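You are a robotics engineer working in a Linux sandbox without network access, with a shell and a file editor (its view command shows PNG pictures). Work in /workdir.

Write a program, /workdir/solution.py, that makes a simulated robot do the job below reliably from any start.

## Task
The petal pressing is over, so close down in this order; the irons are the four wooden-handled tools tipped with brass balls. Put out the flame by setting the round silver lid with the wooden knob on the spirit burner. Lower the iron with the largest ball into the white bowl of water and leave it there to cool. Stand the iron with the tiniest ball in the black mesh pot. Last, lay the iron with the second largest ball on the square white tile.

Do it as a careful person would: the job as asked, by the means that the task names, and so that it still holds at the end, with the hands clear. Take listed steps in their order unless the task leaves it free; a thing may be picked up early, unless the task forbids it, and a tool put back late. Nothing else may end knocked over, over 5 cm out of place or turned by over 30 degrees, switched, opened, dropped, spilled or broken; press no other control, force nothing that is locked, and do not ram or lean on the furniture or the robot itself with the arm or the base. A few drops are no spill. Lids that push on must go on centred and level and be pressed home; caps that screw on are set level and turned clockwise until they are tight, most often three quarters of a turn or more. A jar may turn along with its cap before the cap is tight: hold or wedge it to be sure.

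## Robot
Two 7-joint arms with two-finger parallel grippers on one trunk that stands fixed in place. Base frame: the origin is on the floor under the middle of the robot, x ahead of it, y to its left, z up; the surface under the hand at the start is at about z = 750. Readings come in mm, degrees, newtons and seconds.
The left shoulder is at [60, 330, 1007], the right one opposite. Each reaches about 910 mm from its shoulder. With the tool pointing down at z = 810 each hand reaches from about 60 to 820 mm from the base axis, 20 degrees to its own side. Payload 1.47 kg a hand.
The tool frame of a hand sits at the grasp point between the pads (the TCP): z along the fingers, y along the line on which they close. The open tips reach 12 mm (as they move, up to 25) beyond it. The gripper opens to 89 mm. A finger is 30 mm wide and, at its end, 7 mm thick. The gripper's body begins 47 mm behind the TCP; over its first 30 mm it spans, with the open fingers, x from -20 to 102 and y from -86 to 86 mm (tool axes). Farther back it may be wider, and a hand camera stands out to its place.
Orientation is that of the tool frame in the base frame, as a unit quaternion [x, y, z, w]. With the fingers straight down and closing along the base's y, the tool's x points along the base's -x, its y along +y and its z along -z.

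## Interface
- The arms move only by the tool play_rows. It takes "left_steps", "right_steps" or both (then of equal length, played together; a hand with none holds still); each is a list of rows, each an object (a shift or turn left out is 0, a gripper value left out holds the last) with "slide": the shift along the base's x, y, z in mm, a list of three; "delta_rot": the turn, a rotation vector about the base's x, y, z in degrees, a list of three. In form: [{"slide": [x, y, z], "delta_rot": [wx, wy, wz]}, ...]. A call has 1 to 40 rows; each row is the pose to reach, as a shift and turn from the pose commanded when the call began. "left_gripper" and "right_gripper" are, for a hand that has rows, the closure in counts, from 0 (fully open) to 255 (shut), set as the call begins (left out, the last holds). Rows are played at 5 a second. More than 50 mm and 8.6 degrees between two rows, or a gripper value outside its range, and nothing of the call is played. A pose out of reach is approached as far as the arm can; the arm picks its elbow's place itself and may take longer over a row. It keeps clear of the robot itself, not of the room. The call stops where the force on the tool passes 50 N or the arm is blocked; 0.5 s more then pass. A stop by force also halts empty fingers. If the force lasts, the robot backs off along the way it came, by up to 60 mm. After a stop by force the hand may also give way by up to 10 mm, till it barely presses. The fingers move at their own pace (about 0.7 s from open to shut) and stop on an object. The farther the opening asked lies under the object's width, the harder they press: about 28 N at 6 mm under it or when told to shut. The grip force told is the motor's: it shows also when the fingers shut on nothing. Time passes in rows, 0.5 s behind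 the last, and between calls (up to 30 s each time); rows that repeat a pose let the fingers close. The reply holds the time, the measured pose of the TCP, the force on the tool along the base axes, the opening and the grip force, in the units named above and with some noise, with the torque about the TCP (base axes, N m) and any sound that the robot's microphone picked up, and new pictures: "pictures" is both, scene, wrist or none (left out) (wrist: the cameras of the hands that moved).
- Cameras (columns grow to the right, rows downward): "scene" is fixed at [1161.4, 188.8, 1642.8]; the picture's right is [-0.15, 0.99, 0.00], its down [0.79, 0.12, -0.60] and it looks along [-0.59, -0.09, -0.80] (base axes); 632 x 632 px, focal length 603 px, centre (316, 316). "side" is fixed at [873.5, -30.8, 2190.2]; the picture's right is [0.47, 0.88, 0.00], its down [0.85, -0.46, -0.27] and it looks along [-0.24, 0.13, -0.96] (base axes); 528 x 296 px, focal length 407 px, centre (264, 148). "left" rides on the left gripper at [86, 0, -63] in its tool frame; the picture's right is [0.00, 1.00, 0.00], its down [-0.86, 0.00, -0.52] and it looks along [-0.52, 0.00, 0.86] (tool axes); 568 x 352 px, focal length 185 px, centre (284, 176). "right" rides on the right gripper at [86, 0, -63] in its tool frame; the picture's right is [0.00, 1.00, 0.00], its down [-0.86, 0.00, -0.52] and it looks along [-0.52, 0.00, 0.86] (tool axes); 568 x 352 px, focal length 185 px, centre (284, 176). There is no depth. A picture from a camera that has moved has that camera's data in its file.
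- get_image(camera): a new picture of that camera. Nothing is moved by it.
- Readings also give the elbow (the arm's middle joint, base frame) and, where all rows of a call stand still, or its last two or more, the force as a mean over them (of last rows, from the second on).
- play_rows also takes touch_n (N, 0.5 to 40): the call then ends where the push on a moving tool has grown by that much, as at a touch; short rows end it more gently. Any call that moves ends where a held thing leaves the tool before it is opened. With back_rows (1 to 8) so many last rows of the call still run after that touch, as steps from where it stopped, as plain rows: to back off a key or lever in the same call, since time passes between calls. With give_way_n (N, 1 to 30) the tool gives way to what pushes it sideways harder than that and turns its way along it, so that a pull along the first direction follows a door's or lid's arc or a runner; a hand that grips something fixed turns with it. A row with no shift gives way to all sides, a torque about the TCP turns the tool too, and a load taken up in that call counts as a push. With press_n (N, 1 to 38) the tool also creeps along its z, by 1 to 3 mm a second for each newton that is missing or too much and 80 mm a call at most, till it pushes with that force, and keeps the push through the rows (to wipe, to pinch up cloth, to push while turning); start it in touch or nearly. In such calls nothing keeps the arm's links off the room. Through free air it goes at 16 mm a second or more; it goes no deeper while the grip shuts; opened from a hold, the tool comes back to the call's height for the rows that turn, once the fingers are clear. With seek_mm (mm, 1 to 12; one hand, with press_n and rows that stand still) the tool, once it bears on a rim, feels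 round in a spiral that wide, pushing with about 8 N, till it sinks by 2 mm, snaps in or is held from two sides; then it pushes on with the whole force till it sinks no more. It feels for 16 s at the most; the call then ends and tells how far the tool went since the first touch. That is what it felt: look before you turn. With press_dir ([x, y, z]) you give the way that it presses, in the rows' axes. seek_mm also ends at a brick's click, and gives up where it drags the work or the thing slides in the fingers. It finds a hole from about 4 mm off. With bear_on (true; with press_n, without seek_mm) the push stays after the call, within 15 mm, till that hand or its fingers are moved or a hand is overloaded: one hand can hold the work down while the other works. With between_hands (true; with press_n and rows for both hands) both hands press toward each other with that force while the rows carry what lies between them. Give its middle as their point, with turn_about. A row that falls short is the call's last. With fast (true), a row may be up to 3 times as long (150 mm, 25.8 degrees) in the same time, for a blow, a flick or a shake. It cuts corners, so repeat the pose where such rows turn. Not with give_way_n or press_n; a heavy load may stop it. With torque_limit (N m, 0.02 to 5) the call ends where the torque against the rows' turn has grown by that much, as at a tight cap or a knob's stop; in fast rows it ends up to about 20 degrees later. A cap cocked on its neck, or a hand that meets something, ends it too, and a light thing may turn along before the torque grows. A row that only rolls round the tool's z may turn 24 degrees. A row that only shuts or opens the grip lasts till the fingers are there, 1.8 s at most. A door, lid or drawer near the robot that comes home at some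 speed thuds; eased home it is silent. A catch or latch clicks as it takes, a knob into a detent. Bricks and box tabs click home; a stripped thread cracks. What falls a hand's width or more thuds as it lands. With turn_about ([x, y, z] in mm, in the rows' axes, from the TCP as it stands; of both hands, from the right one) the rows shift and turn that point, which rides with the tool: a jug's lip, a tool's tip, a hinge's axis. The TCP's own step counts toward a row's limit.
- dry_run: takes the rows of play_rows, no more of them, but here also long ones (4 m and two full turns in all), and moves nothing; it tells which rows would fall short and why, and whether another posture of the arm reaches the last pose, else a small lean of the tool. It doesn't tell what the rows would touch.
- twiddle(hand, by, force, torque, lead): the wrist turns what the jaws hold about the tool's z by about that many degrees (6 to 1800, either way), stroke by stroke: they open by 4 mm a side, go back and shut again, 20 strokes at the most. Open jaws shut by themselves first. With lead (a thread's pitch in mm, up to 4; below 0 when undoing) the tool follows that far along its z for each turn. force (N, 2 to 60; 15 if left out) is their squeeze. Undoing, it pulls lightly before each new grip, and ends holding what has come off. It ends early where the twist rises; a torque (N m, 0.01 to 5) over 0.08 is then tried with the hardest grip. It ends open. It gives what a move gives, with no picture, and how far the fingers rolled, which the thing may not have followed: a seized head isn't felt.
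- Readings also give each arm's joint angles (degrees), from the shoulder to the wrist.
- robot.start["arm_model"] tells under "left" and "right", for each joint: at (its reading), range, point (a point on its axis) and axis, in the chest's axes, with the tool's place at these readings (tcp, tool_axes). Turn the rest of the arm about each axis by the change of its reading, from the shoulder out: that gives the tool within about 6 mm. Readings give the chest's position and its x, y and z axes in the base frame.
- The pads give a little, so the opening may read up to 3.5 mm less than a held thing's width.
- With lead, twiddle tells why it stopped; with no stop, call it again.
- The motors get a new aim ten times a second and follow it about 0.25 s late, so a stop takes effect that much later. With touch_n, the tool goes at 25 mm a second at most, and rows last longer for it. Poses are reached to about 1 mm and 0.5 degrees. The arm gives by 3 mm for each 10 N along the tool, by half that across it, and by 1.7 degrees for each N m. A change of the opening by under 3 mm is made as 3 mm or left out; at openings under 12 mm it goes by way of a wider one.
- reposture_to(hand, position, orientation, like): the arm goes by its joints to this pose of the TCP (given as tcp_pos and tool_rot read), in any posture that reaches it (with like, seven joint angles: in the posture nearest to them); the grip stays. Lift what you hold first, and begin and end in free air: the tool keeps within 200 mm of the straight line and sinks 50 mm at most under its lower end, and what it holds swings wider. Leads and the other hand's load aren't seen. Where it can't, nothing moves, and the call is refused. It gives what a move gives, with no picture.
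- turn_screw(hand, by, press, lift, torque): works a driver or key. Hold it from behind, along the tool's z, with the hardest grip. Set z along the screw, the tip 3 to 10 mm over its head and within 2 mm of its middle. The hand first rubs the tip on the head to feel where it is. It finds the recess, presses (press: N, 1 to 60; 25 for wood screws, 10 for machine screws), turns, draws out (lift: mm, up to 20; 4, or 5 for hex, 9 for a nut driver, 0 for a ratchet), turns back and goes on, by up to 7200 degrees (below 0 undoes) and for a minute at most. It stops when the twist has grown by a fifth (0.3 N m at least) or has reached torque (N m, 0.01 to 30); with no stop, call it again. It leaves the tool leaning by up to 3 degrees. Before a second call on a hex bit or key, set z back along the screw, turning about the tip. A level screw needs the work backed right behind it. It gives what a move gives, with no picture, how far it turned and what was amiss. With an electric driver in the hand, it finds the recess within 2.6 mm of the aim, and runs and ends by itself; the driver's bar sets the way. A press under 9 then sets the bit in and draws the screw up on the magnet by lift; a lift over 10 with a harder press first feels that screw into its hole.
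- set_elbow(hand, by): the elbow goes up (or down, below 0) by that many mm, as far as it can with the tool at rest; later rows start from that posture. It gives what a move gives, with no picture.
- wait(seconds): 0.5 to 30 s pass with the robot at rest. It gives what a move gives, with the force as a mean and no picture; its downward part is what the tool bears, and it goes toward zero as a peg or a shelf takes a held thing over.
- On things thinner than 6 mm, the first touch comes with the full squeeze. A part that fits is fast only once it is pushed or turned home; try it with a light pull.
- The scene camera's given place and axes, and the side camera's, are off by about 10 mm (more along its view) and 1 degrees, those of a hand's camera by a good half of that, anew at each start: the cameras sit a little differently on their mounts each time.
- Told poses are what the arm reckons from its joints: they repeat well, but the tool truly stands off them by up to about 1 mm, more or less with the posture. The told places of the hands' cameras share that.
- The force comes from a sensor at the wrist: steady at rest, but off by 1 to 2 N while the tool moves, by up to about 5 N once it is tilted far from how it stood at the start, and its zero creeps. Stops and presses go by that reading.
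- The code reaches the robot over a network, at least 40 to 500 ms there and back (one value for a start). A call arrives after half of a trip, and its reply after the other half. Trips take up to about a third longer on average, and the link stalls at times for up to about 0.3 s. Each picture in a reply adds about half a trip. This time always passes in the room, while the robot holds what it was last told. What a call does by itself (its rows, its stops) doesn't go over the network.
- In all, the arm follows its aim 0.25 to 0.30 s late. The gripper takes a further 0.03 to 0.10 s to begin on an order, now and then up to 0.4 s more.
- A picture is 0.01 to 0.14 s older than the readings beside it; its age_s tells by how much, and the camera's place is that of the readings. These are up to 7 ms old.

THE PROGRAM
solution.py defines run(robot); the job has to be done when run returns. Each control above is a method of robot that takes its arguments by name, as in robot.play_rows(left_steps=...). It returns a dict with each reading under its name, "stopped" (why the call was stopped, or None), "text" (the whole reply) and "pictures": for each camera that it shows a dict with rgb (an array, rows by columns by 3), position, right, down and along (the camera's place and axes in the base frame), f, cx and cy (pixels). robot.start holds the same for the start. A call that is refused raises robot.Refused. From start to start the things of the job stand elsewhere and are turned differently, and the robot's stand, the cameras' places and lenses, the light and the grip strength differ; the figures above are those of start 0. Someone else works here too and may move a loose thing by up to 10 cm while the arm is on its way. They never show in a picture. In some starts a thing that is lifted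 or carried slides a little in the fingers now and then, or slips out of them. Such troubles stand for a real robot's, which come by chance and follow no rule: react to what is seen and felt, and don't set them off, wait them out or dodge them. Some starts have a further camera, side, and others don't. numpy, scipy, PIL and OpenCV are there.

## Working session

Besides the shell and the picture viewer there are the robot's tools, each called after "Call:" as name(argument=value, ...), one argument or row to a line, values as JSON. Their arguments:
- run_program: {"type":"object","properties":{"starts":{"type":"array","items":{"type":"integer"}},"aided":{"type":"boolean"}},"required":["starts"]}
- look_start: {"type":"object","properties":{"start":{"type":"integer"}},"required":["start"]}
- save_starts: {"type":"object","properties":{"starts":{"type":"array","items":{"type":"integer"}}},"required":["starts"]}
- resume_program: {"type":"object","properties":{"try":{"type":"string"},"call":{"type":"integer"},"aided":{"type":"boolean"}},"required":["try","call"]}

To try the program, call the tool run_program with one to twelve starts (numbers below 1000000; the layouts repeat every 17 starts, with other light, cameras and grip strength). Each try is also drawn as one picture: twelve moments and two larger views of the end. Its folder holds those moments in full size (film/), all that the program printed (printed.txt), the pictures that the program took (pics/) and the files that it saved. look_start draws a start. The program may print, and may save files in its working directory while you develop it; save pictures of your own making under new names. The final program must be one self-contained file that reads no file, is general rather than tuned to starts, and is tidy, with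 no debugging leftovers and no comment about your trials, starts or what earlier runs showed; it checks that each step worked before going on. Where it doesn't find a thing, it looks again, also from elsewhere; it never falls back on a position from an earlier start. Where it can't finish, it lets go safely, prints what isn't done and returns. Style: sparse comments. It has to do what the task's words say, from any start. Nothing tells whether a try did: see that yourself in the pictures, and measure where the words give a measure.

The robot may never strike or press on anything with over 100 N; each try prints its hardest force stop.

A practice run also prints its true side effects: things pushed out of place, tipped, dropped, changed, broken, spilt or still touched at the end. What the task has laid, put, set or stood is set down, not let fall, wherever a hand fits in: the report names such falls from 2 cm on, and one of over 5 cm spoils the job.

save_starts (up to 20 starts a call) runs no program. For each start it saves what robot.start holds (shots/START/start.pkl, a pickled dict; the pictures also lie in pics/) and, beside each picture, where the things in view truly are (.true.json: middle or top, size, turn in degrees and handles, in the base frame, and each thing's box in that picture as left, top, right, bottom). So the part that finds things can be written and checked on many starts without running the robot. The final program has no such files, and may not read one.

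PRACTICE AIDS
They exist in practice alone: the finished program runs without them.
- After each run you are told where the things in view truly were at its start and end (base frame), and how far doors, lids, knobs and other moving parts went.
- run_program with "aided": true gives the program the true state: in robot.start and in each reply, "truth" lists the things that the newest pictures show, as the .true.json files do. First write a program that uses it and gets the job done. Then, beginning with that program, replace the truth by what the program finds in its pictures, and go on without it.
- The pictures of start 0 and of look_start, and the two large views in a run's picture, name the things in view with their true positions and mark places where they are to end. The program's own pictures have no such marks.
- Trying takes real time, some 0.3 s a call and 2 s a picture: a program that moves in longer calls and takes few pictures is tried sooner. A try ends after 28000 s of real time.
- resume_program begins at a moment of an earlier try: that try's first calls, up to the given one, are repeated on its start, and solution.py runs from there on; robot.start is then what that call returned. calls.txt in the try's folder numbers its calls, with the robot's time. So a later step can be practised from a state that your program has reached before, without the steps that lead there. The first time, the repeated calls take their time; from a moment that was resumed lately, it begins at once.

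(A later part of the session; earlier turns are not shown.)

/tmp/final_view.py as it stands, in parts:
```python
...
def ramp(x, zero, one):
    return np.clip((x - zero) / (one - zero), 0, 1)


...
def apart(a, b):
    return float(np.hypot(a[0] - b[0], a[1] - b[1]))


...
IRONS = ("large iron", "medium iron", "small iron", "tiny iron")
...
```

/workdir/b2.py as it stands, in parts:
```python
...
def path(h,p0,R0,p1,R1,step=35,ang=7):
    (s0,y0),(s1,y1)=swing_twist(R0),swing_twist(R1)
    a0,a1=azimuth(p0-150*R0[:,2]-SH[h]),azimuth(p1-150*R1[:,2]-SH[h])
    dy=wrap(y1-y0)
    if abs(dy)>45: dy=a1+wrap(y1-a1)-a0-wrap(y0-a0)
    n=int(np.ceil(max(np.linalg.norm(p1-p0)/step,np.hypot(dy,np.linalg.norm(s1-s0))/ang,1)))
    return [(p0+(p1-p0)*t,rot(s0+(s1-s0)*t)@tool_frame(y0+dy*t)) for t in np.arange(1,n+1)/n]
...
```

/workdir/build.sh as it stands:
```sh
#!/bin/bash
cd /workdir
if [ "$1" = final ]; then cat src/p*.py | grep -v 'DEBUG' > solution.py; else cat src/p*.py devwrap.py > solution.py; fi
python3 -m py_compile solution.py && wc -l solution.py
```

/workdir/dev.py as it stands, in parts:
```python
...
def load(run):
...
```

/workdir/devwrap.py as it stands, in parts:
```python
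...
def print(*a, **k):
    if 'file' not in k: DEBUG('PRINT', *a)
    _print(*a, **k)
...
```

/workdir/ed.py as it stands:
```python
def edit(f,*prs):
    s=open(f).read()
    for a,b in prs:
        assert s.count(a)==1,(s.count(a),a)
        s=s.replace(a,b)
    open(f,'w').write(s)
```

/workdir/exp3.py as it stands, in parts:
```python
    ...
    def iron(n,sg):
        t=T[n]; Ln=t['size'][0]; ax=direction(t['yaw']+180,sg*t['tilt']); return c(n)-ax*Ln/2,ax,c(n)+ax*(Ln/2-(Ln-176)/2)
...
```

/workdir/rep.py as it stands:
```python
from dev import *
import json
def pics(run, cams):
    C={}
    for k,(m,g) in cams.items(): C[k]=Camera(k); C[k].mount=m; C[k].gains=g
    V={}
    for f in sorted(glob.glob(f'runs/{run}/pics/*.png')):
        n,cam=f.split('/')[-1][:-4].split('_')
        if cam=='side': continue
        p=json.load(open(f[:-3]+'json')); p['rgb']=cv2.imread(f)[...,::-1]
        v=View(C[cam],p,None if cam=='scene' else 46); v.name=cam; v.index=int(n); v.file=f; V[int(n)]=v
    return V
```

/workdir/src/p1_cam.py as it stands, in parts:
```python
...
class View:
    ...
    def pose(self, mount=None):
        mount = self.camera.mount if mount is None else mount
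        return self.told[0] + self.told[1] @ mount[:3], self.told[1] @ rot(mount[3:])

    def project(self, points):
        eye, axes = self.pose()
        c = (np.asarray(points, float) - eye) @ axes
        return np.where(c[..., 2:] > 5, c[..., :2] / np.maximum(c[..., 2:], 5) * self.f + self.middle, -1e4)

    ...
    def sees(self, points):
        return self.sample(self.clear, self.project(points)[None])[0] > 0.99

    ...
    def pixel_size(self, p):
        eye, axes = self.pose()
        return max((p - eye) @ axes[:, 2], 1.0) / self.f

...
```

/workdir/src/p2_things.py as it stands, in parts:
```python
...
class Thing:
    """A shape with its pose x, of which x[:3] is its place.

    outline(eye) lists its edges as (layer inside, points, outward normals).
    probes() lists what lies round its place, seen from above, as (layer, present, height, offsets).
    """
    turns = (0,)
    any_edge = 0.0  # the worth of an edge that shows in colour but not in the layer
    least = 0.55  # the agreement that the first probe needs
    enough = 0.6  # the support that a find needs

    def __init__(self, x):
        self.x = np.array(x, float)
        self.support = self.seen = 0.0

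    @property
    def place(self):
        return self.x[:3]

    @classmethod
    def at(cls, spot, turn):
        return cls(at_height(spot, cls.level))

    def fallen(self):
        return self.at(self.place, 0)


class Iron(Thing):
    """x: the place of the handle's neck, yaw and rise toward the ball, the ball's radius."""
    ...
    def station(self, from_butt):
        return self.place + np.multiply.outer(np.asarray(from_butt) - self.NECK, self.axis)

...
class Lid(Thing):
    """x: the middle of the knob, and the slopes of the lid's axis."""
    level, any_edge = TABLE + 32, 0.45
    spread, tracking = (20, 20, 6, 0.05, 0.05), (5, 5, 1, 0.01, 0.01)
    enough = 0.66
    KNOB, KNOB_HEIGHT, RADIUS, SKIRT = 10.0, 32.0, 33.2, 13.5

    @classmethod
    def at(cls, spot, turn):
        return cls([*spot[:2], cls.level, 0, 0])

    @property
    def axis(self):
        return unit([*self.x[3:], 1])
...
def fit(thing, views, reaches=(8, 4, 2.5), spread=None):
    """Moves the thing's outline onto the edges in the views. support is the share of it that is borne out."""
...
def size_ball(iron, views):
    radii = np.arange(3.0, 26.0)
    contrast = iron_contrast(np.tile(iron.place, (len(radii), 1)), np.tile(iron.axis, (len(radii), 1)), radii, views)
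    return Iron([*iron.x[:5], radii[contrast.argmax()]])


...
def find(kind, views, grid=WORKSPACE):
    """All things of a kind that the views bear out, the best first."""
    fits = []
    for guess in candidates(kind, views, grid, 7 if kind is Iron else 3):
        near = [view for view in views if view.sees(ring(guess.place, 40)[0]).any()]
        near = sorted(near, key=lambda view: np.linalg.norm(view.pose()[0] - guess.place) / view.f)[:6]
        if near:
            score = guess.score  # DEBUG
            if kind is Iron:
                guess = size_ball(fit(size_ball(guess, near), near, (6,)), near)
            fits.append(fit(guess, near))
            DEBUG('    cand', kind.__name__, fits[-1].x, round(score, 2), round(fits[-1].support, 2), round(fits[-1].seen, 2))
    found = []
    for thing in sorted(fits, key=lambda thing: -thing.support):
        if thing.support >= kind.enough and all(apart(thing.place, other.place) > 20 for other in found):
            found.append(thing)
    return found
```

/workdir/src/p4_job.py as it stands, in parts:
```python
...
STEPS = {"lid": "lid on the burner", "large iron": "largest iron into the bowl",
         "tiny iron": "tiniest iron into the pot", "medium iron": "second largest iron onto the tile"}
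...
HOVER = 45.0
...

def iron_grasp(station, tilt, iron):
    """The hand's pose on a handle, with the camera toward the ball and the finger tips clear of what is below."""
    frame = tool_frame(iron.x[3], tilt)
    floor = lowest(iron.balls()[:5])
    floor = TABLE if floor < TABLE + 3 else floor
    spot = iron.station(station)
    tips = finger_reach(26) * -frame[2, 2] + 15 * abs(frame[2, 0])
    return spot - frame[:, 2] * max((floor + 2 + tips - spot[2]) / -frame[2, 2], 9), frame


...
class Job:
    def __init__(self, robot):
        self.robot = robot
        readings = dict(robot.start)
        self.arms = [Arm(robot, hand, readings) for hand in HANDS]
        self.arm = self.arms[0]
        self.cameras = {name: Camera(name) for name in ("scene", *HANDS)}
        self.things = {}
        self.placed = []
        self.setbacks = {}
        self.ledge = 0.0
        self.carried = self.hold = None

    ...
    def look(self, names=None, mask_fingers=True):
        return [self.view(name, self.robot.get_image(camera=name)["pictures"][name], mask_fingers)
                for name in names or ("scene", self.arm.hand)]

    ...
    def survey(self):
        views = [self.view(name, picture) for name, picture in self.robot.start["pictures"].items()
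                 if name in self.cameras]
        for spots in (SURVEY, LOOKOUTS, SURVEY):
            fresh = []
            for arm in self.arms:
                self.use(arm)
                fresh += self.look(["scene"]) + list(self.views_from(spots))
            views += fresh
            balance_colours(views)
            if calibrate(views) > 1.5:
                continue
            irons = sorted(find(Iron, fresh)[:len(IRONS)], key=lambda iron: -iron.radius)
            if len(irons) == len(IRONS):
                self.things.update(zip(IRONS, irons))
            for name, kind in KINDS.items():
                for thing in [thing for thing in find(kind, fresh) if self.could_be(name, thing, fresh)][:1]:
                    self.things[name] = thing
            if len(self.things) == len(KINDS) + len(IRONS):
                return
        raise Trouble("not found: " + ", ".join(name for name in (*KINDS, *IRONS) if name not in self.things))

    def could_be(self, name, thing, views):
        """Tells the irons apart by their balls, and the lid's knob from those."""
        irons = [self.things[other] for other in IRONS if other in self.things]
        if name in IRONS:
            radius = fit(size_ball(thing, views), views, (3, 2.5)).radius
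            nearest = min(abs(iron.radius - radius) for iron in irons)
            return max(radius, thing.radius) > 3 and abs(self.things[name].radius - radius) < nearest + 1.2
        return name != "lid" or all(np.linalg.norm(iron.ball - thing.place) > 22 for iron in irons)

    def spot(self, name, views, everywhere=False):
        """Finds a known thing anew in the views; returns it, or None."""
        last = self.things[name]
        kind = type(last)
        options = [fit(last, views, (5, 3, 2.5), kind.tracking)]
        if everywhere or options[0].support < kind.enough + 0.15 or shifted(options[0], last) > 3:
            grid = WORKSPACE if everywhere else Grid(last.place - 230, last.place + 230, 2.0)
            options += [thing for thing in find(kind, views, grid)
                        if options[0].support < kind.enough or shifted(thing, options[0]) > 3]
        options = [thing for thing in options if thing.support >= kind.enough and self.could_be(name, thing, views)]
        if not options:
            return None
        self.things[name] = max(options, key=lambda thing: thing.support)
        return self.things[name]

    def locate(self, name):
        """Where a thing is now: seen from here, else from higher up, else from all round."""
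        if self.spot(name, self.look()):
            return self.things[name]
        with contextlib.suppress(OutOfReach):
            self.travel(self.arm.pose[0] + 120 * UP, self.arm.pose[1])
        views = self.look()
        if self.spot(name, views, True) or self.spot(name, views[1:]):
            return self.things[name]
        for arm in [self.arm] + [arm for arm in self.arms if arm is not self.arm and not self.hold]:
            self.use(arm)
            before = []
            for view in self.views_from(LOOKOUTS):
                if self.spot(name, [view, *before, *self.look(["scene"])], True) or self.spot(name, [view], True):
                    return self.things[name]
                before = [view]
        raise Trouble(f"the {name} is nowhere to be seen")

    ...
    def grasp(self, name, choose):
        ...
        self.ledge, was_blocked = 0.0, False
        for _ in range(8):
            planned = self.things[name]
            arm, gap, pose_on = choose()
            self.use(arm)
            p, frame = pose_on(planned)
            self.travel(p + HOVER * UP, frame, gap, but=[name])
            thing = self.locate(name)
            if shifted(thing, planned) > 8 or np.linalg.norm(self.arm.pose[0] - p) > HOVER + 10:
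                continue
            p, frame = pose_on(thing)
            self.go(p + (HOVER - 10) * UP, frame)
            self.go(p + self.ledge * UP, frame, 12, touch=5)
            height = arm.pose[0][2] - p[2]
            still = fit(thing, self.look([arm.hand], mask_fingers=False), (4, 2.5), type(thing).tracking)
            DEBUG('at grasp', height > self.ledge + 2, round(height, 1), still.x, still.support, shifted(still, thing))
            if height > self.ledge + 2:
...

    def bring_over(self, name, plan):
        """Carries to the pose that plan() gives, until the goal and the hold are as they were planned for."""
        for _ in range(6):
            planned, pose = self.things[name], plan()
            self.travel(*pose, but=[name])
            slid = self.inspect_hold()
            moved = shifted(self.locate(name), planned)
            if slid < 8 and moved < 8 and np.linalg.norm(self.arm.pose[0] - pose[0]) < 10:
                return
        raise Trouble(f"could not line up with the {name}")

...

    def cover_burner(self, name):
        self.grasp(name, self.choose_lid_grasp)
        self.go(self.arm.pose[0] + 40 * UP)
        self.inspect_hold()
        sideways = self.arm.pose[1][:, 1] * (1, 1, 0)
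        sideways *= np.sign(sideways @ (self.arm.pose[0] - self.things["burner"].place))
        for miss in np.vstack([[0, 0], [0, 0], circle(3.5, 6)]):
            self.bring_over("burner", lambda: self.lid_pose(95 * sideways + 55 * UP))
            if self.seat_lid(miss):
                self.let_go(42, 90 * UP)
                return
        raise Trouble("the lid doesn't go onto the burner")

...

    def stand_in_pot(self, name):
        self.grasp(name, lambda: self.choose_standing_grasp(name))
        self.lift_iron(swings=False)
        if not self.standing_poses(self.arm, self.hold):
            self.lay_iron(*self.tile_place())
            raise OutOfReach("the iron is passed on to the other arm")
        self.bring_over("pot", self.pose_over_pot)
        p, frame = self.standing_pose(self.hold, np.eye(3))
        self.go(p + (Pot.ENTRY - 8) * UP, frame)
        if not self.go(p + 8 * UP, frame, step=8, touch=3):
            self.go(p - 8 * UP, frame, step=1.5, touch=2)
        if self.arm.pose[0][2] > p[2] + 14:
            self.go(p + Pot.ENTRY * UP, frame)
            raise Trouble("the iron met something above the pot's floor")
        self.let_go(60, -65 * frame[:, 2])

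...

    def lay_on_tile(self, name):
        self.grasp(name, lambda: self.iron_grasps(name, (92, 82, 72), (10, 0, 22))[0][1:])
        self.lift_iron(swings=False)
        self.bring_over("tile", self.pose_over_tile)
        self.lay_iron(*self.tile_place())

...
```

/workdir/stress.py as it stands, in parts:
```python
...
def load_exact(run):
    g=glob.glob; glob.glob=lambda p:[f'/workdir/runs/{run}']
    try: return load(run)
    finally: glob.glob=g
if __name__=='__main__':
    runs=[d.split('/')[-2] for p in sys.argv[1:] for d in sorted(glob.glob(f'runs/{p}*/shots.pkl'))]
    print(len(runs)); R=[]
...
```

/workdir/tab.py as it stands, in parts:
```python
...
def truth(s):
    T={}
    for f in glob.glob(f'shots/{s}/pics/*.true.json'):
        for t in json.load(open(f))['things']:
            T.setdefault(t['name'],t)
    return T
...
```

```bash
cd /workdir && cat > ev2.py <<'E'
from ev import *
first={}
for r in R: first.setdefault(r['run'],r['T'])
def need(kind,d): return kind.enough+0.2*ramp(d,130,200)
def old(r,name):
    T=r['T']; near=min(abs(T[k][5]-r['r']) for k in IRONS)
    return max(r['r'],r['x'][5])>3 and abs(T[name][5]-r['r'])<near+1.2
def new(r,name,moved=None):
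    T=r['T']; g=dict(r['gap']); d=apart(r['x'],T[name])
    if moved: g[name]=d=moved
    if r['seen']<0.6 or r['sup']<need(Iron,d): return False
    if any(g[k]<45 for k in IRONS if T[k][4]<-20): return False
    return max(r['r'],r['x'][5])>3 and name==min(IRONS,key=lambda k:abs(first[r['run']][k][5]-r['r'])+np.interp(g[k],(10,25,130,250),(0,3,3,8)))
for f in (old,new):
    c=collections.Counter(); ok=collections.Counter()
    for r in R:
        if r['kind']!='Iron': continue
        for name in IRONS:
            if r['T'][name][4]<-20: continue
            if name==r['is']: ok[name,bool(f(r,name,90) if f is new else f(r,name))]+=1
            elif f(r,name):
                c[r['is'],'as',name]+=1
                if f is new: print(r['run'],r['ids'],r['is'],'as',name,r['x'],round(r['sup'],2),round(r['seen'],2),round(r['r'],1),round(r['gap'][name]),r['truth'].get(name.replace(' ',' ball ')))
    print(f.__name__,dict(c)); print(sorted(ok.items()))
for kind,name in ((Lid,'lid'),(Bowl,'bowl'),(Tile,'tile')):
    P=[r for r in PH if r['kind']==kind.__name__ and (name!='lid' or all(np.linalg.norm(Iron(r['T'][k]).ball-r['x'][:3])>22 for k in IRONS))]
    print(name,'old',len(P),'new',[(r['run'],r['ids'],round(r['sup'],2),round(apart(r['x'],r['T'][name]))) for r in P if r['seen']>=.6 and r['sup']>=need(kind,apart(r['x'],r['T'][name]))][:5], P and P[0]['x'])
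E
python3 ev2.py; for k in bowl pot tile lid; do echo -n "$k: "; cat runs/0{08,09,13}_*/log.txt | grep "spot $k" | grep -o 'sup [0-9.]* seen [0-9.]*' | sort | head -6 | tr '\n' ';'; echo; done
```

```text
old {('tiny iron', 'as', 'small iron'): 94, (None, 'as', 'small iron'): 18, (None, 'as', 'tiny iron'): 39, (None, 'as', 'medium iron'): 66, ('small iron', 'as', 'medium iron'): 48, ('small iron', 'as', 'tiny iron'): 19, ('medium iron', 'as', 'small iron'): 10, ('small iron', 'as', 'large iron'): 2, ('medium iron', 'as', 'large iron'): 6, ('tiny iron', 'as', 'medium iron'): 2, ('large iron', 'as', 'medium iron'): 1, (None, 'as', 'large iron'): 3}
[(('large iron', False), 1), (('large iron', True), 432), (('medium iron', False), 37), (('medium iron', True), 875), (('small iron', False), 41), (('small iron', True), 677), (('tiny iron', False), 52), (('tiny iron', True), 598)]
008_start6 [48] None as tiny iron [300.2 237.6 775.3 266.6  -2.2   5.3] 0.94 0.68 5.3 107 [302.0, 241.0, 763.0]
009_start21 [11] None as medium iron [339.4  84.2 765.  287.9   0.3   9.8] 0.69 0.7 9.8 151 [330.0, 173.0, 764.0]
009_start22 [16, 17] None as tiny iron [330.7 222.  772.8 268.4   0.5   3.7] 0.87 1.24 4.1 1 [321.0, 233.0, 763.0]
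009_start26 [3, 11] None as tiny iron [304.2 190.1 771.8 260.9  -5.7   4.9] 0.97 1.3 5.0 0 [297.0, 194.0, 763.0]
013_start37 [9] None as medium iron [408.9 317.8 767.8 183.3  -3.4  10.9] 0.71 0.68 10.8 137 [322.0, 214.0, 764.0]
013_start38 [33, 34] tiny iron as medium iron [276.3 173.4 764.5 275.6   0.5  10. ] 1.0 0.7 11.0 51 [330.0, 173.0, 764.0]
013_start43 [9] None as medium iron [348.3 177.8 774.4 267.7   2.3  12.7] 0.96 1.0 12.5 1 [349.0, 182.0, 764.0]
013_start43 [11] None as medium iron [343.8  92.7 763.7 279.1  -0.    9.7] 0.69 0.64 9.8 154 [349.0, 182.0, 764.0]
016_start456783 [5] tiny iron as medium iron [343.1 122.9 765.7 269.9   2.1  12. ] 1.0 0.7 11.0 65 [393.0, 116.0, 764.0]
016_start678907 [3, 5] None as large iron [294.9 -87.1 761.6 299.4   0.7  19.2] 1.0 1.0 19.2 0 [308.0, -90.0, 770.0]
016_start678907 [3, 7] None as large iron [295.1 -87.2 761.7 299.5   0.7  19.1] 1.0 1.0 18.8 0 [308.0, -90.0, 770.0]
new {(None, 'as', 'tiny iron'): 3, (None, 'as', 'medium iron'): 4, ('tiny iron', 'as', 'medium iron'): 2, (None, 'as', 'large iron'): 2}
[(('large iron', False), 11), (('large iron', True), 422), (('medium iron', False), 101), (('medium iron', True), 811), (('small iron', False), 53), (('small iron', True), 665), (('tiny iron', False), 83), (('tiny iron', True), 567)]
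lid old 0 new [] []
bowl old 93 new [] [122.4 309.3 805. ]
tile old 5 new [('008_start6', [23, 24], np.float64(0.6), 55), ('008_start6', [56, 57], np.float64(0.6), 54), ('008_start6', [60, 61], np.float64(0.6), 54), ('013_start39', [23, 24], np.float64(0.62), 54), ('016_start456783', [54, 55], np.float64(0.64), 28)] [542.6  95.1 758.   86.9]
bowl: sup 0.81 seen 0.5;sup 0.81 seen 0.6;sup 0.85 seen 1.3;sup 0.87 seen 1.5;sup 0.88 seen 0.3;sup 0.89 seen 1.9;
pot: sup 0.44 seen 1.9;sup 0.46 seen 1.7;sup 0.46 seen 1.8;sup 0.47 seen 1.7;sup 0.47 seen 1.8;sup 0.48 seen 1.8;
tile: sup 0.72 seen 1.4;sup 0.75 seen 1.4;sup 0.78 seen 1.4;sup 0.83 seen 0.6;sup 0.83 seen 0.8;sup 0.83 seen 1.3;
lid: sup 0.85 seen 1.8;sup 0.86 seen 1.0;sup 0.88 seen 1.0;sup 0.88 seen 2.0;sup 0.89 seen 1.0;sup 0.89 seen 1.0;
```

```bash
cd /workdir && python3 - <<'E'
from ed import edit
edit('src/p2_things.py',
("    enough = 0.6  # the support that a find needs","    enough = 0.66  # the support that a find needs"),
("    enough = 0.66\n    KNOB,","    KNOB,"),
("""    for thing in sorted(fits, key=lambda thing: -thing.support):
""","""    for thing in sorted((thing for thing in fits if thing.seen > 0.6), key=lambda thing: -thing.support):
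"""))
edit('src/p4_job.py',
('''def iron_grasp(station''','''def apart_in_views(p, q, views):
    """How far apart two points look in the view that tells them apart best."""
    return max((np.linalg.norm(view.project(p) - view.project(q)) * view.pixel_size(p)
                for view in views if view.sees([p]).all()), default=apart(p, q))


def iron_grasp(station'''),
("""        self.things = {}
""","""        self.things = {}
        self.radii = {}
"""),
("""                self.things.update(zip(IRONS, irons))
""","""                self.things.update(zip(IRONS, irons))
                self.radii = {name: iron.radius for name, iron in zip(IRONS, irons)}
"""),
('''        """Tells the irons apart by their balls, and the lid's knob from those."""
        irons = [self.things[other] for other in IRONS if other in self.things]
        if name in IRONS:
            radius = fit(size_ball(thing, views), views, (3, 2.5)).radius
            nearest = min(abs(iron.radius - radius) for iron in irons)
            return max(radius, thing.radius) > 3 and abs(self.things[name].radius - radius) < nearest + 1.2
        return name != "lid" or all(np.linalg.norm(iron.ball - thing.place) > 22 for iron in irons)
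''','''        if name in IRONS:
            return self.which_iron(thing, views) == name
        balls = [self.things[other].ball for other in self.radii]
        return name != "lid" or all(np.linalg.norm(ball - thing.place) > 22 for ball in balls)

    def which_iron(self, iron, views):
        """Names an iron by the size of its ball and by where each was last; None if that can't be told."""
        ways = {name: apart_in_views(iron.station(55), self.things[name].station(55), views) for name in IRONS}
        if any(ways[name] < 45 for name in IRONS if name in self.placed):
            return None
        if not any(view.sees([iron.ball]).all() for view in views):
            return next((name for name in IRONS if ways[name] < 10), None)
        radius = fit(size_ball(iron, views), views, (3, 2.5)).radius
        misfits = {name: abs(self.radii[name] - radius) + np.interp(way, (10, 25, 130, 250), (0, 3, 3, 6))
                   for name, way in ways.items()}
        return min(IRONS, key=misfits.get) if max(radius, iron.radius) > 3 else None
'''),
('''        """Finds a known thing anew in the views; returns it, or None."""''',
 '''        """Finds a known thing anew in the views; returns it, or None. Far from its last place it must fit better."""'''),
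("""        options = [thing for thing in options if thing.support >= kind.enough and self.could_be(name, thing, views)]
""","""        options = [thing for thing in options
                   if thing.support >= kind.enough + 0.2 * ramp(apart(thing.place, last.place), 130, 200)
                   and self.could_be(name, thing, views)]
"""),
("""        if self.spot(name, self.look()):
            return self.things[name]
""","""        views = self.look()
        if self.spot(name, views) or self.spot(name, views[1:]):
            return self.things[name]
"""),
("np.linalg.norm(self.arm.pose[0] - p) > HOVER + 10:","apart(self.arm.pose[0], p) > 10:"),
("np.linalg.norm(self.arm.pose[0] - pose[0]) < 10:","apart(self.arm.pose[0], pose[0]) < 10:"))
E
./build.sh; python3 - <<'E'
from rep import *
def job(run,upto):
    V=load(run); j=Job.__new__(Job); j.things=dict(V[upto].things); j.radii={k:V[13].things[k].radius for k in IRONS}; j.placed=['lid','large iron','tiny iron']
    return j,pickle.load(open(f'runs/{run}/shots.pkl','rb'))['cams']
for run,sets in (('start678907',([166,167],[167],[171,172],[171],[172],[181,182],[182])),('start456783',([185,186],[186],[190,191],[196,197],[197],[201,202]))):
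    up=max(v.index for v in load('016_'+run) if 'refresh' in v.tag)
    j,cams=job('016_'+run,up); T=dict(j.things); V=pics('015_'+run,cams); print(run,T['medium iron'].x)
    for ids in sets:
        j.things=dict(T); r=j.spot('medium iron',[V[i] for i in ids],True); print(' ',ids,r and (r.x,round(r.support,2)))
    if run=='start678907':
        j.things=dict(T); j.things['medium iron']=Iron([*T['small iron'].x[:5],9.8])
        print('  mislabelled, at hover:',[j.spot('medium iron',[V[i] for i in ids]) for ids in ([181,182],[182],[204,205],[205])])
E
```

```text
1634 solution.py
start678907 [369.3 203.2 764.9 265.9   0.5  12.3]
  [166, 167] None
  [167] (array([351.6, 272.5, 762.1, 256.6,   4.1,  13.3]), np.float64(0.85))
  [171, 172] (array([353. , 273.9, 764.6, 254.7,   0.3,  12.8]), np.float64(0.85))
  [171] (array([351.1, 273.3, 762.9, 255.2,   0.9,  12.4]), np.float64(0.72))
  [172] (array([353.1, 273.2, 766. , 254.9,   0.6,  12.7]), np.float64(0.98))
  [181, 182] (array([351.5, 273.9, 763.1, 255.3,   0.8,  12.6]), np.float64(0.7))
  [182] None
  mislabelled, at hover: [None, None, None, None]
start456783 [393.2 118.3 765.1 268.4   0.7  12.2]
  [185, 186] None
  [186] (array([390.2, 195.7, 760.2, 267.5,   3.6,   2. ]), np.float64(0.77))
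  [190, 191] (array([390.6, 204.4, 765. , 266.7,   1.2,  12.6]), np.float64(0.73))
  [196, 197] None
  [197] (array([390.4, 205.6, 766.6, 266.6,   3.5,  13. ]), np.float64(0.9))
  [201, 202] (array([390.7, 204.8, 765. , 266.4,   0.7,  12.8]), np.float64(0.74))
```

```bash
cd /workdir && python3 - <<'E'
from ed import edit
edit('src/p4_job.py',
("""        self.things[name] = max(options, key=lambda thing: thing.support)
        return self.things[name]
""","""        best = self.things[name] = max(options, key=lambda thing: thing.support)
        if name in IRONS:
            best.x[5] = np.clip(best.radius, self.radii[name] - 1.5, self.radii[name] + 1.5)
        return best
"""))
E
./build.sh; cat > regress.py <<'E'
# replays every recorded locate look through the current spot()
from stress import *
def one(run):
    V=load_exact(run); out=[]
    for i,v in enumerate(V[:-1]):
        if v.name!='scene' or 'locate' not in v.tag: continue
        step=v.tag.split('/')[0]; order=['cover_burner','quench','stand_in_pot','lay_on_tile','confirm']
        if step not in order: continue
        k=min(order.index(step),3); name=list(STEPS)[k] if 'bring_over' not in v.tag else ['burner','bowl','pot','tile'][k]
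        j=Job.__new__(Job); j.things=dict(v.things); j.radii={n:V[13].things[n].radius for n in IRONS}; j.placed=list(STEPS)[:k]
        a=j.spot(name,V[i:i+2]); b=a or j.spot(name,[V[i+1]])
        t=V[i+1].truth.get(name.replace(' ',' ball ')); err=np.linalg.norm(b.middle+1.2*b.axis-t['centre']) if b and name in IRONS else 0
        out.append((run,i,name,'both' if a else 'wrist' if b else 'none',round(float(err),1)))
    return out
if __name__=='__main__':
    import collections
    runs=[d.split('/')[-2] for p in sys.argv[1:] for d in sorted(glob.glob(f'runs/{p}*/shots.pkl'))]
    with mp.Pool(2,maxtasksperchild=1) as P: R=sum(P.map(one,runs,1),[])
    print(collections.Counter(r[3] for r in R)); [print(r) for r in R if r[3]!='both' or r[4]>4]
E
time OMP_NUM_THREADS=1 OPENBLAS_NUM_THREADS=1 python3 regress.py 008 009 010 011 012 013 016
```

```text
1636 solution.py
Still running in the background as job /tmp/bash_jobs.1000/a06f9d0699a9 (pid 5910).
```

```bash
cat /tmp/bash_jobs.1000/a06f9d0699a9/std{out,err} | tail -20; ps aux --sort=-%cpu | head -5 | cut -c1-150; free -m
```

```text
1636 solution.py
USER       PID %CPU %MEM    VSZ   RSS TTY      STAT START   TIME COMMAND
root        51  3.1  0.0      0     0 ?        S    Jan03   7:38 [kswapd0]
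root         1  0.5  0.3  66172 13980 ?        S<Ll Jan03   1:21 /process_api --firecracker-init --addr 0.0.0.0:2024 --max-ws-buffer-size 32768 --bloc
root      5955  0.1  0.0      0     0 ?        I    00:50   0:01 [kdamond.0]
               total        used        free      shared  buff/cache   available
Mem:            3984         311        3756          13          81        3673
Swap:              0           0           0
```

```bash
kill -- -$(cat /tmp/bash_jobs.1000/a06f9d0699a9/pid); dmesg 2>/dev/null | grep -i 'killed process' | tail -2 | cut -c1-140; cd /workdir && python3 - <<'E'
from ed import edit
edit('regress.py',("    return out\n","        for w in V[i:i+2]: w.__dict__.pop('layers',None)\n    return out\n"),
("with mp.Pool(2,maxtasksperchild=1) as P: R=sum(P.map(one,runs,1),[])","R=sum((one(r) for r in runs if os.path.getsize(f'runs/{r}/shots.pkl')<9e7),[])"))
E
time OMP_NUM_THREADS=1 OPENBLAS_NUM_THREADS=1 timeout 560 python3 regress.py 008 009 010 011 012 013 016
```

```text
Counter({'both': 602})
('013_start41', 47, 'tiny iron', 'both', 4.1)
real	1m34.531s
user	1m30.358s
sys	0m2.341s
```

Call:
run_program(
  starts=[400100,400101,400102,400103,400104,400105,400106,400107,400108,400109,400110,400111],
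  aided=true,
)

```text
start 400100: the program ran to its end; ended at 231 s after 187 calls; force stops 0; side effects: none; picture: runs/017_start400100/film.png
truly, at the start (base frame, mm): snuffer lid middle [389.0, 48.0, 769.0], turned 87.0 degrees; spirit burner middle [437.0, -175.0, 776.0], turned 107.0 degrees; large ball iron middle [326.0, -70.0, 770.0], turned 125.0 degrees; water bowl middle [537.0, -4.0, 778.0], turned 87.0 degrees; tiny ball iron middle [321.0, 233.0, 763.0], turned 87.0 degrees; pen pot middle [782.0, -135.0, 799.0], turned 67.0 degrees; medium ball iron middle [374.0, 222.0, 764.0], turned 88.0 degrees; ceramic tile top [521.0, 197.0, 758.0], turned 87.0 degrees; silk petal middle [512.0, -226.0, 757.0], its own corners [[532.0, -241.0, 758.0], [536.0, -215.0, 757.0], [496.0, -207.0, 757.0], [495.0, -254.0, 760.0]], 100% lying open; ceramic tile middle [521.0, 197.0, 754.0], turned 87.0 degrees; dial middle [422.0, 377.0, 798.0], turned to 0.0 degrees (shut 0.0, open 355.0); glass board middle [404.0, -298.0, 753.0], turned 87.0 degrees; silk petal middle [513.0, -258.0, 756.0], its own corners [[530.0, -274.0, 756.0], [534.0, -241.0, 756.0], [502.0, -239.0, 757.0], [486.0, -272.0, 757.0]], 100% lying open; small ball iron middle [578.0, -185.0, 763.0], turned 93.0 degrees; silk petal middle [538.0, -269.0, 759.0], its own corners [[553.0, -289.0, 757.0], [559.0, -252.0, 757.0], [514.0, -257.0, 761.0], [522.0, -286.0, 757.0]], 100% lying open; silk petal middle [358.0, -391.0, 798.0], its own corners [[379.0, -412.0, 797.0], [381.0, -369.0, 799.0], [346.0, -354.0, 801.0], [338.0, -419.0, 797.0]], 100% lying open
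truly, at the end (base frame, mm): snuffer lid middle [437.0, -175.0, 801.0], turned 94.0 degrees; spirit burner middle [437.0, -175.0, 776.0], turned 108.0 degrees; large ball iron middle [466.0, -23.0, 822.0], turned -165.0 degrees; water bowl middle [537.0, -4.0, 778.0], turned 87.0 degrees; tiny ball iron middle [779.0, -113.0, 842.0], turned 95.0 degrees; pen pot middle [782.0, -135.0, 799.0], turned 67.0 degrees; medium ball iron middle [523.0, 197.0, 772.0], turned 133.0 degrees; ceramic tile top [521.0, 197.0, 758.0], turned 87.0 degrees; silk petal middle [358.0, -391.0, 798.0], its own corners [[379.0, -412.0, 797.0], [381.0, -369.0, 799.0], [346.0, -354.0, 801.0], [338.0, -419.0, 797.0]], 100% lying open; dial middle [422.0, 377.0, 798.0], turned to 0.0 degrees (shut 0.0, open 355.0); pressing cushion middle [344.0, -363.0, 775.0]; kitchen timer middle [422.0, 377.0, 767.0], turned 87.0 degrees; cupped petal middle [366.0, -582.0, 762.0], its own corners [[391.0, -600.0, 765.0], [386.0, -553.0, 764.0], [344.0, -570.0, 762.0], [342.0, -591.0, 772.0]], 96% lying open; cupped petal middle [388.0, -588.0, 757.0], its own corners [[402.0, -607.0, 762.0], [401.0, -555.0, 766.0], [369.0, -572.0, 756.0], [364.0, -608.0, 759.0]], 100% lying open; cupped petal middle [383.0, -596.0, 757.0], its own corners [[397.0, -617.0, 766.0], [408.0, -564.0, 768.0], [367.0, -578.0, 754.0], [363.0, -611.0, 761.0]], 100% lying open; cupped petal middle [381.0, -603.0, 759.0], its own corners [[387.0, -631.0, 771.0], [399.0, -574.0, 760.0], [364.0, -587.0, 754.0], [368.0, -622.0, 765.0]], 100% lying open
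truly, parts that move: dial turns from 0 (shut) to 355 (open) degrees: 0 at the start, 0 to 0 on the way, 0 at the end; lighter trigger slides from 0 (shut) to 8 (open) mm: -0 at the start, -0 to -0 on the way, -0 at the end
Done.

start 400101: the program ran to its end; ended at 276 s after 189 calls; force stops 0; side effects: none; picture: runs/017_start400101/film.png
truly, at the start (base frame, mm): snuffer lid middle [354.0, -49.0, 769.0], turned 87.0 degrees; spirit burner middle [399.0, -273.0, 776.0], turned 107.0 degrees; large ball iron middle [289.0, -166.0, 770.0], turned 124.0 degrees; water bowl middle [501.0, -102.0, 778.0], turned 87.0 degrees; tiny ball iron middle [288.0, 137.0, 763.0], turned 86.0 degrees; pen pot middle [865.0, -182.0, 799.0], turned 113.0 degrees; medium ball iron middle [340.0, 125.0, 764.0], turned 88.0 degrees; ceramic tile top [488.0, 99.0, 758.0], turned 87.0 degrees; dial middle [390.0, 280.0, 798.0], turned to 0.0 degrees (shut 0.0, open 355.0); silk petal middle [474.0, -324.0, 757.0], its own corners [[493.0, -339.0, 758.0], [498.0, -314.0, 757.0], [458.0, -305.0, 757.0], [456.0, -352.0, 760.0]], 100% lying open; kitchen timer middle [390.0, 280.0, 767.0], turned 87.0 degrees; ceramic tile middle [488.0, 99.0, 754.0], turned 87.0 degrees; small ball iron middle [540.0, -285.0, 763.0], turned 92.0 degrees; silk petal middle [474.0, -356.0, 756.0], its own corners [[492.0, -373.0, 756.0], [495.0, -339.0, 756.0], [463.0, -338.0, 757.0], [447.0, -370.0, 757.0]], 100% lying open; silk petal middle [499.0, -368.0, 759.0], its own corners [[514.0, -388.0, 757.0], [521.0, -351.0, 757.0], [476.0, -355.0, 761.0], [483.0, -385.0, 757.0]], 100% lying open; sponge middle [492.0, 264.0, 766.0]
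truly, at the end (base frame, mm): snuffer lid middle [397.0, -275.0, 801.0], turned 92.0 degrees; spirit burner middle [399.0, -273.0, 776.0], turned 107.0 degrees; large ball iron middle [431.0, -122.0, 822.0], turned -165.0 degrees; water bowl middle [501.0, -102.0, 778.0], turned 87.0 degrees; tiny ball iron middle [876.0, -167.0, 834.0], turned 58.0 degrees; pen pot middle [866.0, -180.0, 799.0], turned 113.0 degrees; medium ball iron middle [489.0, 98.0, 772.0], turned 132.0 degrees; ceramic tile top [488.0, 99.0, 758.0], turned 87.0 degrees; silk petal middle [318.0, -488.0, 798.0], its own corners [[339.0, -508.0, 797.0], [341.0, -465.0, 799.0], [306.0, -451.0, 801.0], [298.0, -516.0, 797.0]], 100% lying open; pressing cushion middle [305.0, -459.0, 775.0]; silk petal middle [428.0, -450.0, 757.0], its own corners [[444.0, -471.0, 758.0], [442.0, -429.0, 758.0], [411.0, -427.0, 758.0], [406.0, -477.0, 756.0]], 100% lying open; silk petal middle [452.0, -447.0, 757.0], its own corners [[467.0, -469.0, 757.0], [472.0, -431.0, 757.0], [428.0, -422.0, 756.0], [436.0, -463.0, 756.0]], 100% lying open; silk petal middle [456.0, -435.0, 758.0], its own corners [[471.0, -457.0, 758.0], [471.0, -414.0, 759.0], [425.0, -424.0, 757.0], [437.0, -456.0, 757.0]], 100% lying open; glass board middle [365.0, -395.0, 753.0], turned 87.0 degrees; dial middle [390.0, 280.0, 798.0], turned to 0.0 degrees (shut 0.0, open 355.0); silk petal middle [478.0, -442.0, 756.0], its own corners [[492.0, -466.0, 757.0], [497.0, -424.0, 757.0], [446.0, -425.0, 756.0], [460.0, -462.0, 756.0]], 100% lying open
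truly, parts that move: dial turns from 0 (shut) to 355 (open) degrees: 0 at the start, 0 to 0 on the way, 0 at the end; lighter trigger slides from 0 (shut) to 8 (open) mm: -0 at the start, -0 to -0 on the way, -0 at the end
Done.

start 400102: the program ran to its end; ended at 241 s after 181 calls; force stops 0; side effects: none; picture: runs/017_start400102/film.png
truly, at the start (base frame, mm): snuffer lid middle [405.0, 74.0, 769.0], turned 87.0 degrees; spirit burner middle [451.0, -149.0, 776.0], turned 107.0 degrees; large ball iron middle [340.0, -44.0, 770.0], turned 125.0 degrees; water bowl middle [552.0, 22.0, 778.0], turned 87.0 degrees; tiny ball iron middle [337.0, 260.0, 763.0], turned 86.0 degrees; pen pot middle [797.0, -181.0, 799.0], turned -78.0 degrees; medium ball iron middle [390.0, 248.0, 764.0], turned 88.0 degrees; ceramic tile top [537.0, 223.0, 758.0], turned 87.0 degrees; silk petal middle [371.0, -365.0, 798.0], its own corners [[392.0, -386.0, 797.0], [394.0, -343.0, 799.0], [359.0, -328.0, 801.0], [351.0, -393.0, 797.0]], 100% lying open; glass board middle [417.0, -272.0, 753.0], turned 87.0 degrees; pressing cushion middle [358.0, -337.0, 775.0]; silk petal middle [526.0, -201.0, 757.0], its own corners [[546.0, -216.0, 758.0], [550.0, -190.0, 757.0], [510.0, -181.0, 757.0], [509.0, -228.0, 760.0]], 100% lying open; dial middle [439.0, 403.0, 798.0], turned to 0.0 degrees (shut 0.0, open 355.0); silk petal middle [527.0, -232.0, 756.0], its own corners [[544.0, -249.0, 756.0], [548.0, -215.0, 756.0], [515.0, -214.0, 757.0], [500.0, -247.0, 757.0]], 100% lying open; ceramic tile middle [537.0, 223.0, 754.0], turned 87.0 degrees; silk petal middle [551.0, -244.0, 759.0], its own corners [[567.0, -264.0, 757.0], [573.0, -227.0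, 757.0], [528.0, -232.0, 761.0], [535.0, -261.0, 757.0]], 100% lying open
truly, at the end (base frame, mm): snuffer lid middle [453.0, -148.0, 801.0], turned 87.0 degrees; spirit burner middle [452.0, -149.0, 776.0], turned 107.0 degrees; large ball iron middle [480.0, 6.0, 821.0], turned -166.0 degrees; water bowl middle [552.0, 22.0, 778.0], turned 87.0 degrees; tiny ball iron middle [786.0, -161.0, 844.0], turned 114.0 degrees; pen pot middle [797.0, -181.0, 799.0], turned -78.0 degrees; medium ball iron middle [539.0, 221.0, 772.0], turned 132.0 degrees; ceramic tile top [537.0, 223.0, 758.0], turned 87.0 degrees; dial middle [439.0, 403.0, 798.0], turned to 0.0 degrees (shut 0.0, open 355.0); silk petal middle [371.0, -365.0, 798.0], its own corners [[392.0, -386.0, 797.0], [394.0, -343.0, 799.0], [359.0, -328.0, 801.0], [351.0, -393.0, 797.0]], 100% lying open; kitchen timer middle [439.0, 403.0, 767.0], turned 87.0 degrees; cupped petal middle [378.0, -556.0, 762.0], its own corners [[403.0, -574.0, 765.0], [398.0, -527.0, 764.0], [356.0, -544.0, 762.0], [354.0, -565.0, 772.0]], 96% lying open; pressing cushion middle [358.0, -337.0, 775.0]; cupped petal middle [400.0, -562.0, 757.0], its own corners [[414.0, -581.0, 762.0], [414.0, -529.0, 766.0], [381.0, -545.0, 756.0], [376.0, -582.0, 759.0]], 100% lying open; cupped petal middle [395.0, -570.0, 757.0], its own corners [[409.0, -591.0, 766.0], [421.0, -538.0, 768.0], [379.0, -552.0, 754.0], [375.0, -585.0, 761.0]], 100% lying open; cupped petal middle [393.0, -577.0, 759.0], its own corners [[399.0, -605.0, 771.0], [411.0, -548.0, 760.0], [376.0, -561.0, 754.0], [380.0, -595.0, 765.0]], 100% lying open
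truly, parts that move: dial turns from 0 (shut) to 355 (open) degrees: 0 at the start, 0 to 0 on the way, 0 at the end; lighter trigger slides from 0 (shut) to 8 (open) mm: -0 at the start, -0 to -0 on the way, -0 at the end
Done.

start 400103: the program ran to its end; ended at 300 s after 197 calls; force stops 0; side effects: none; picture: runs/017_start400103/film.png
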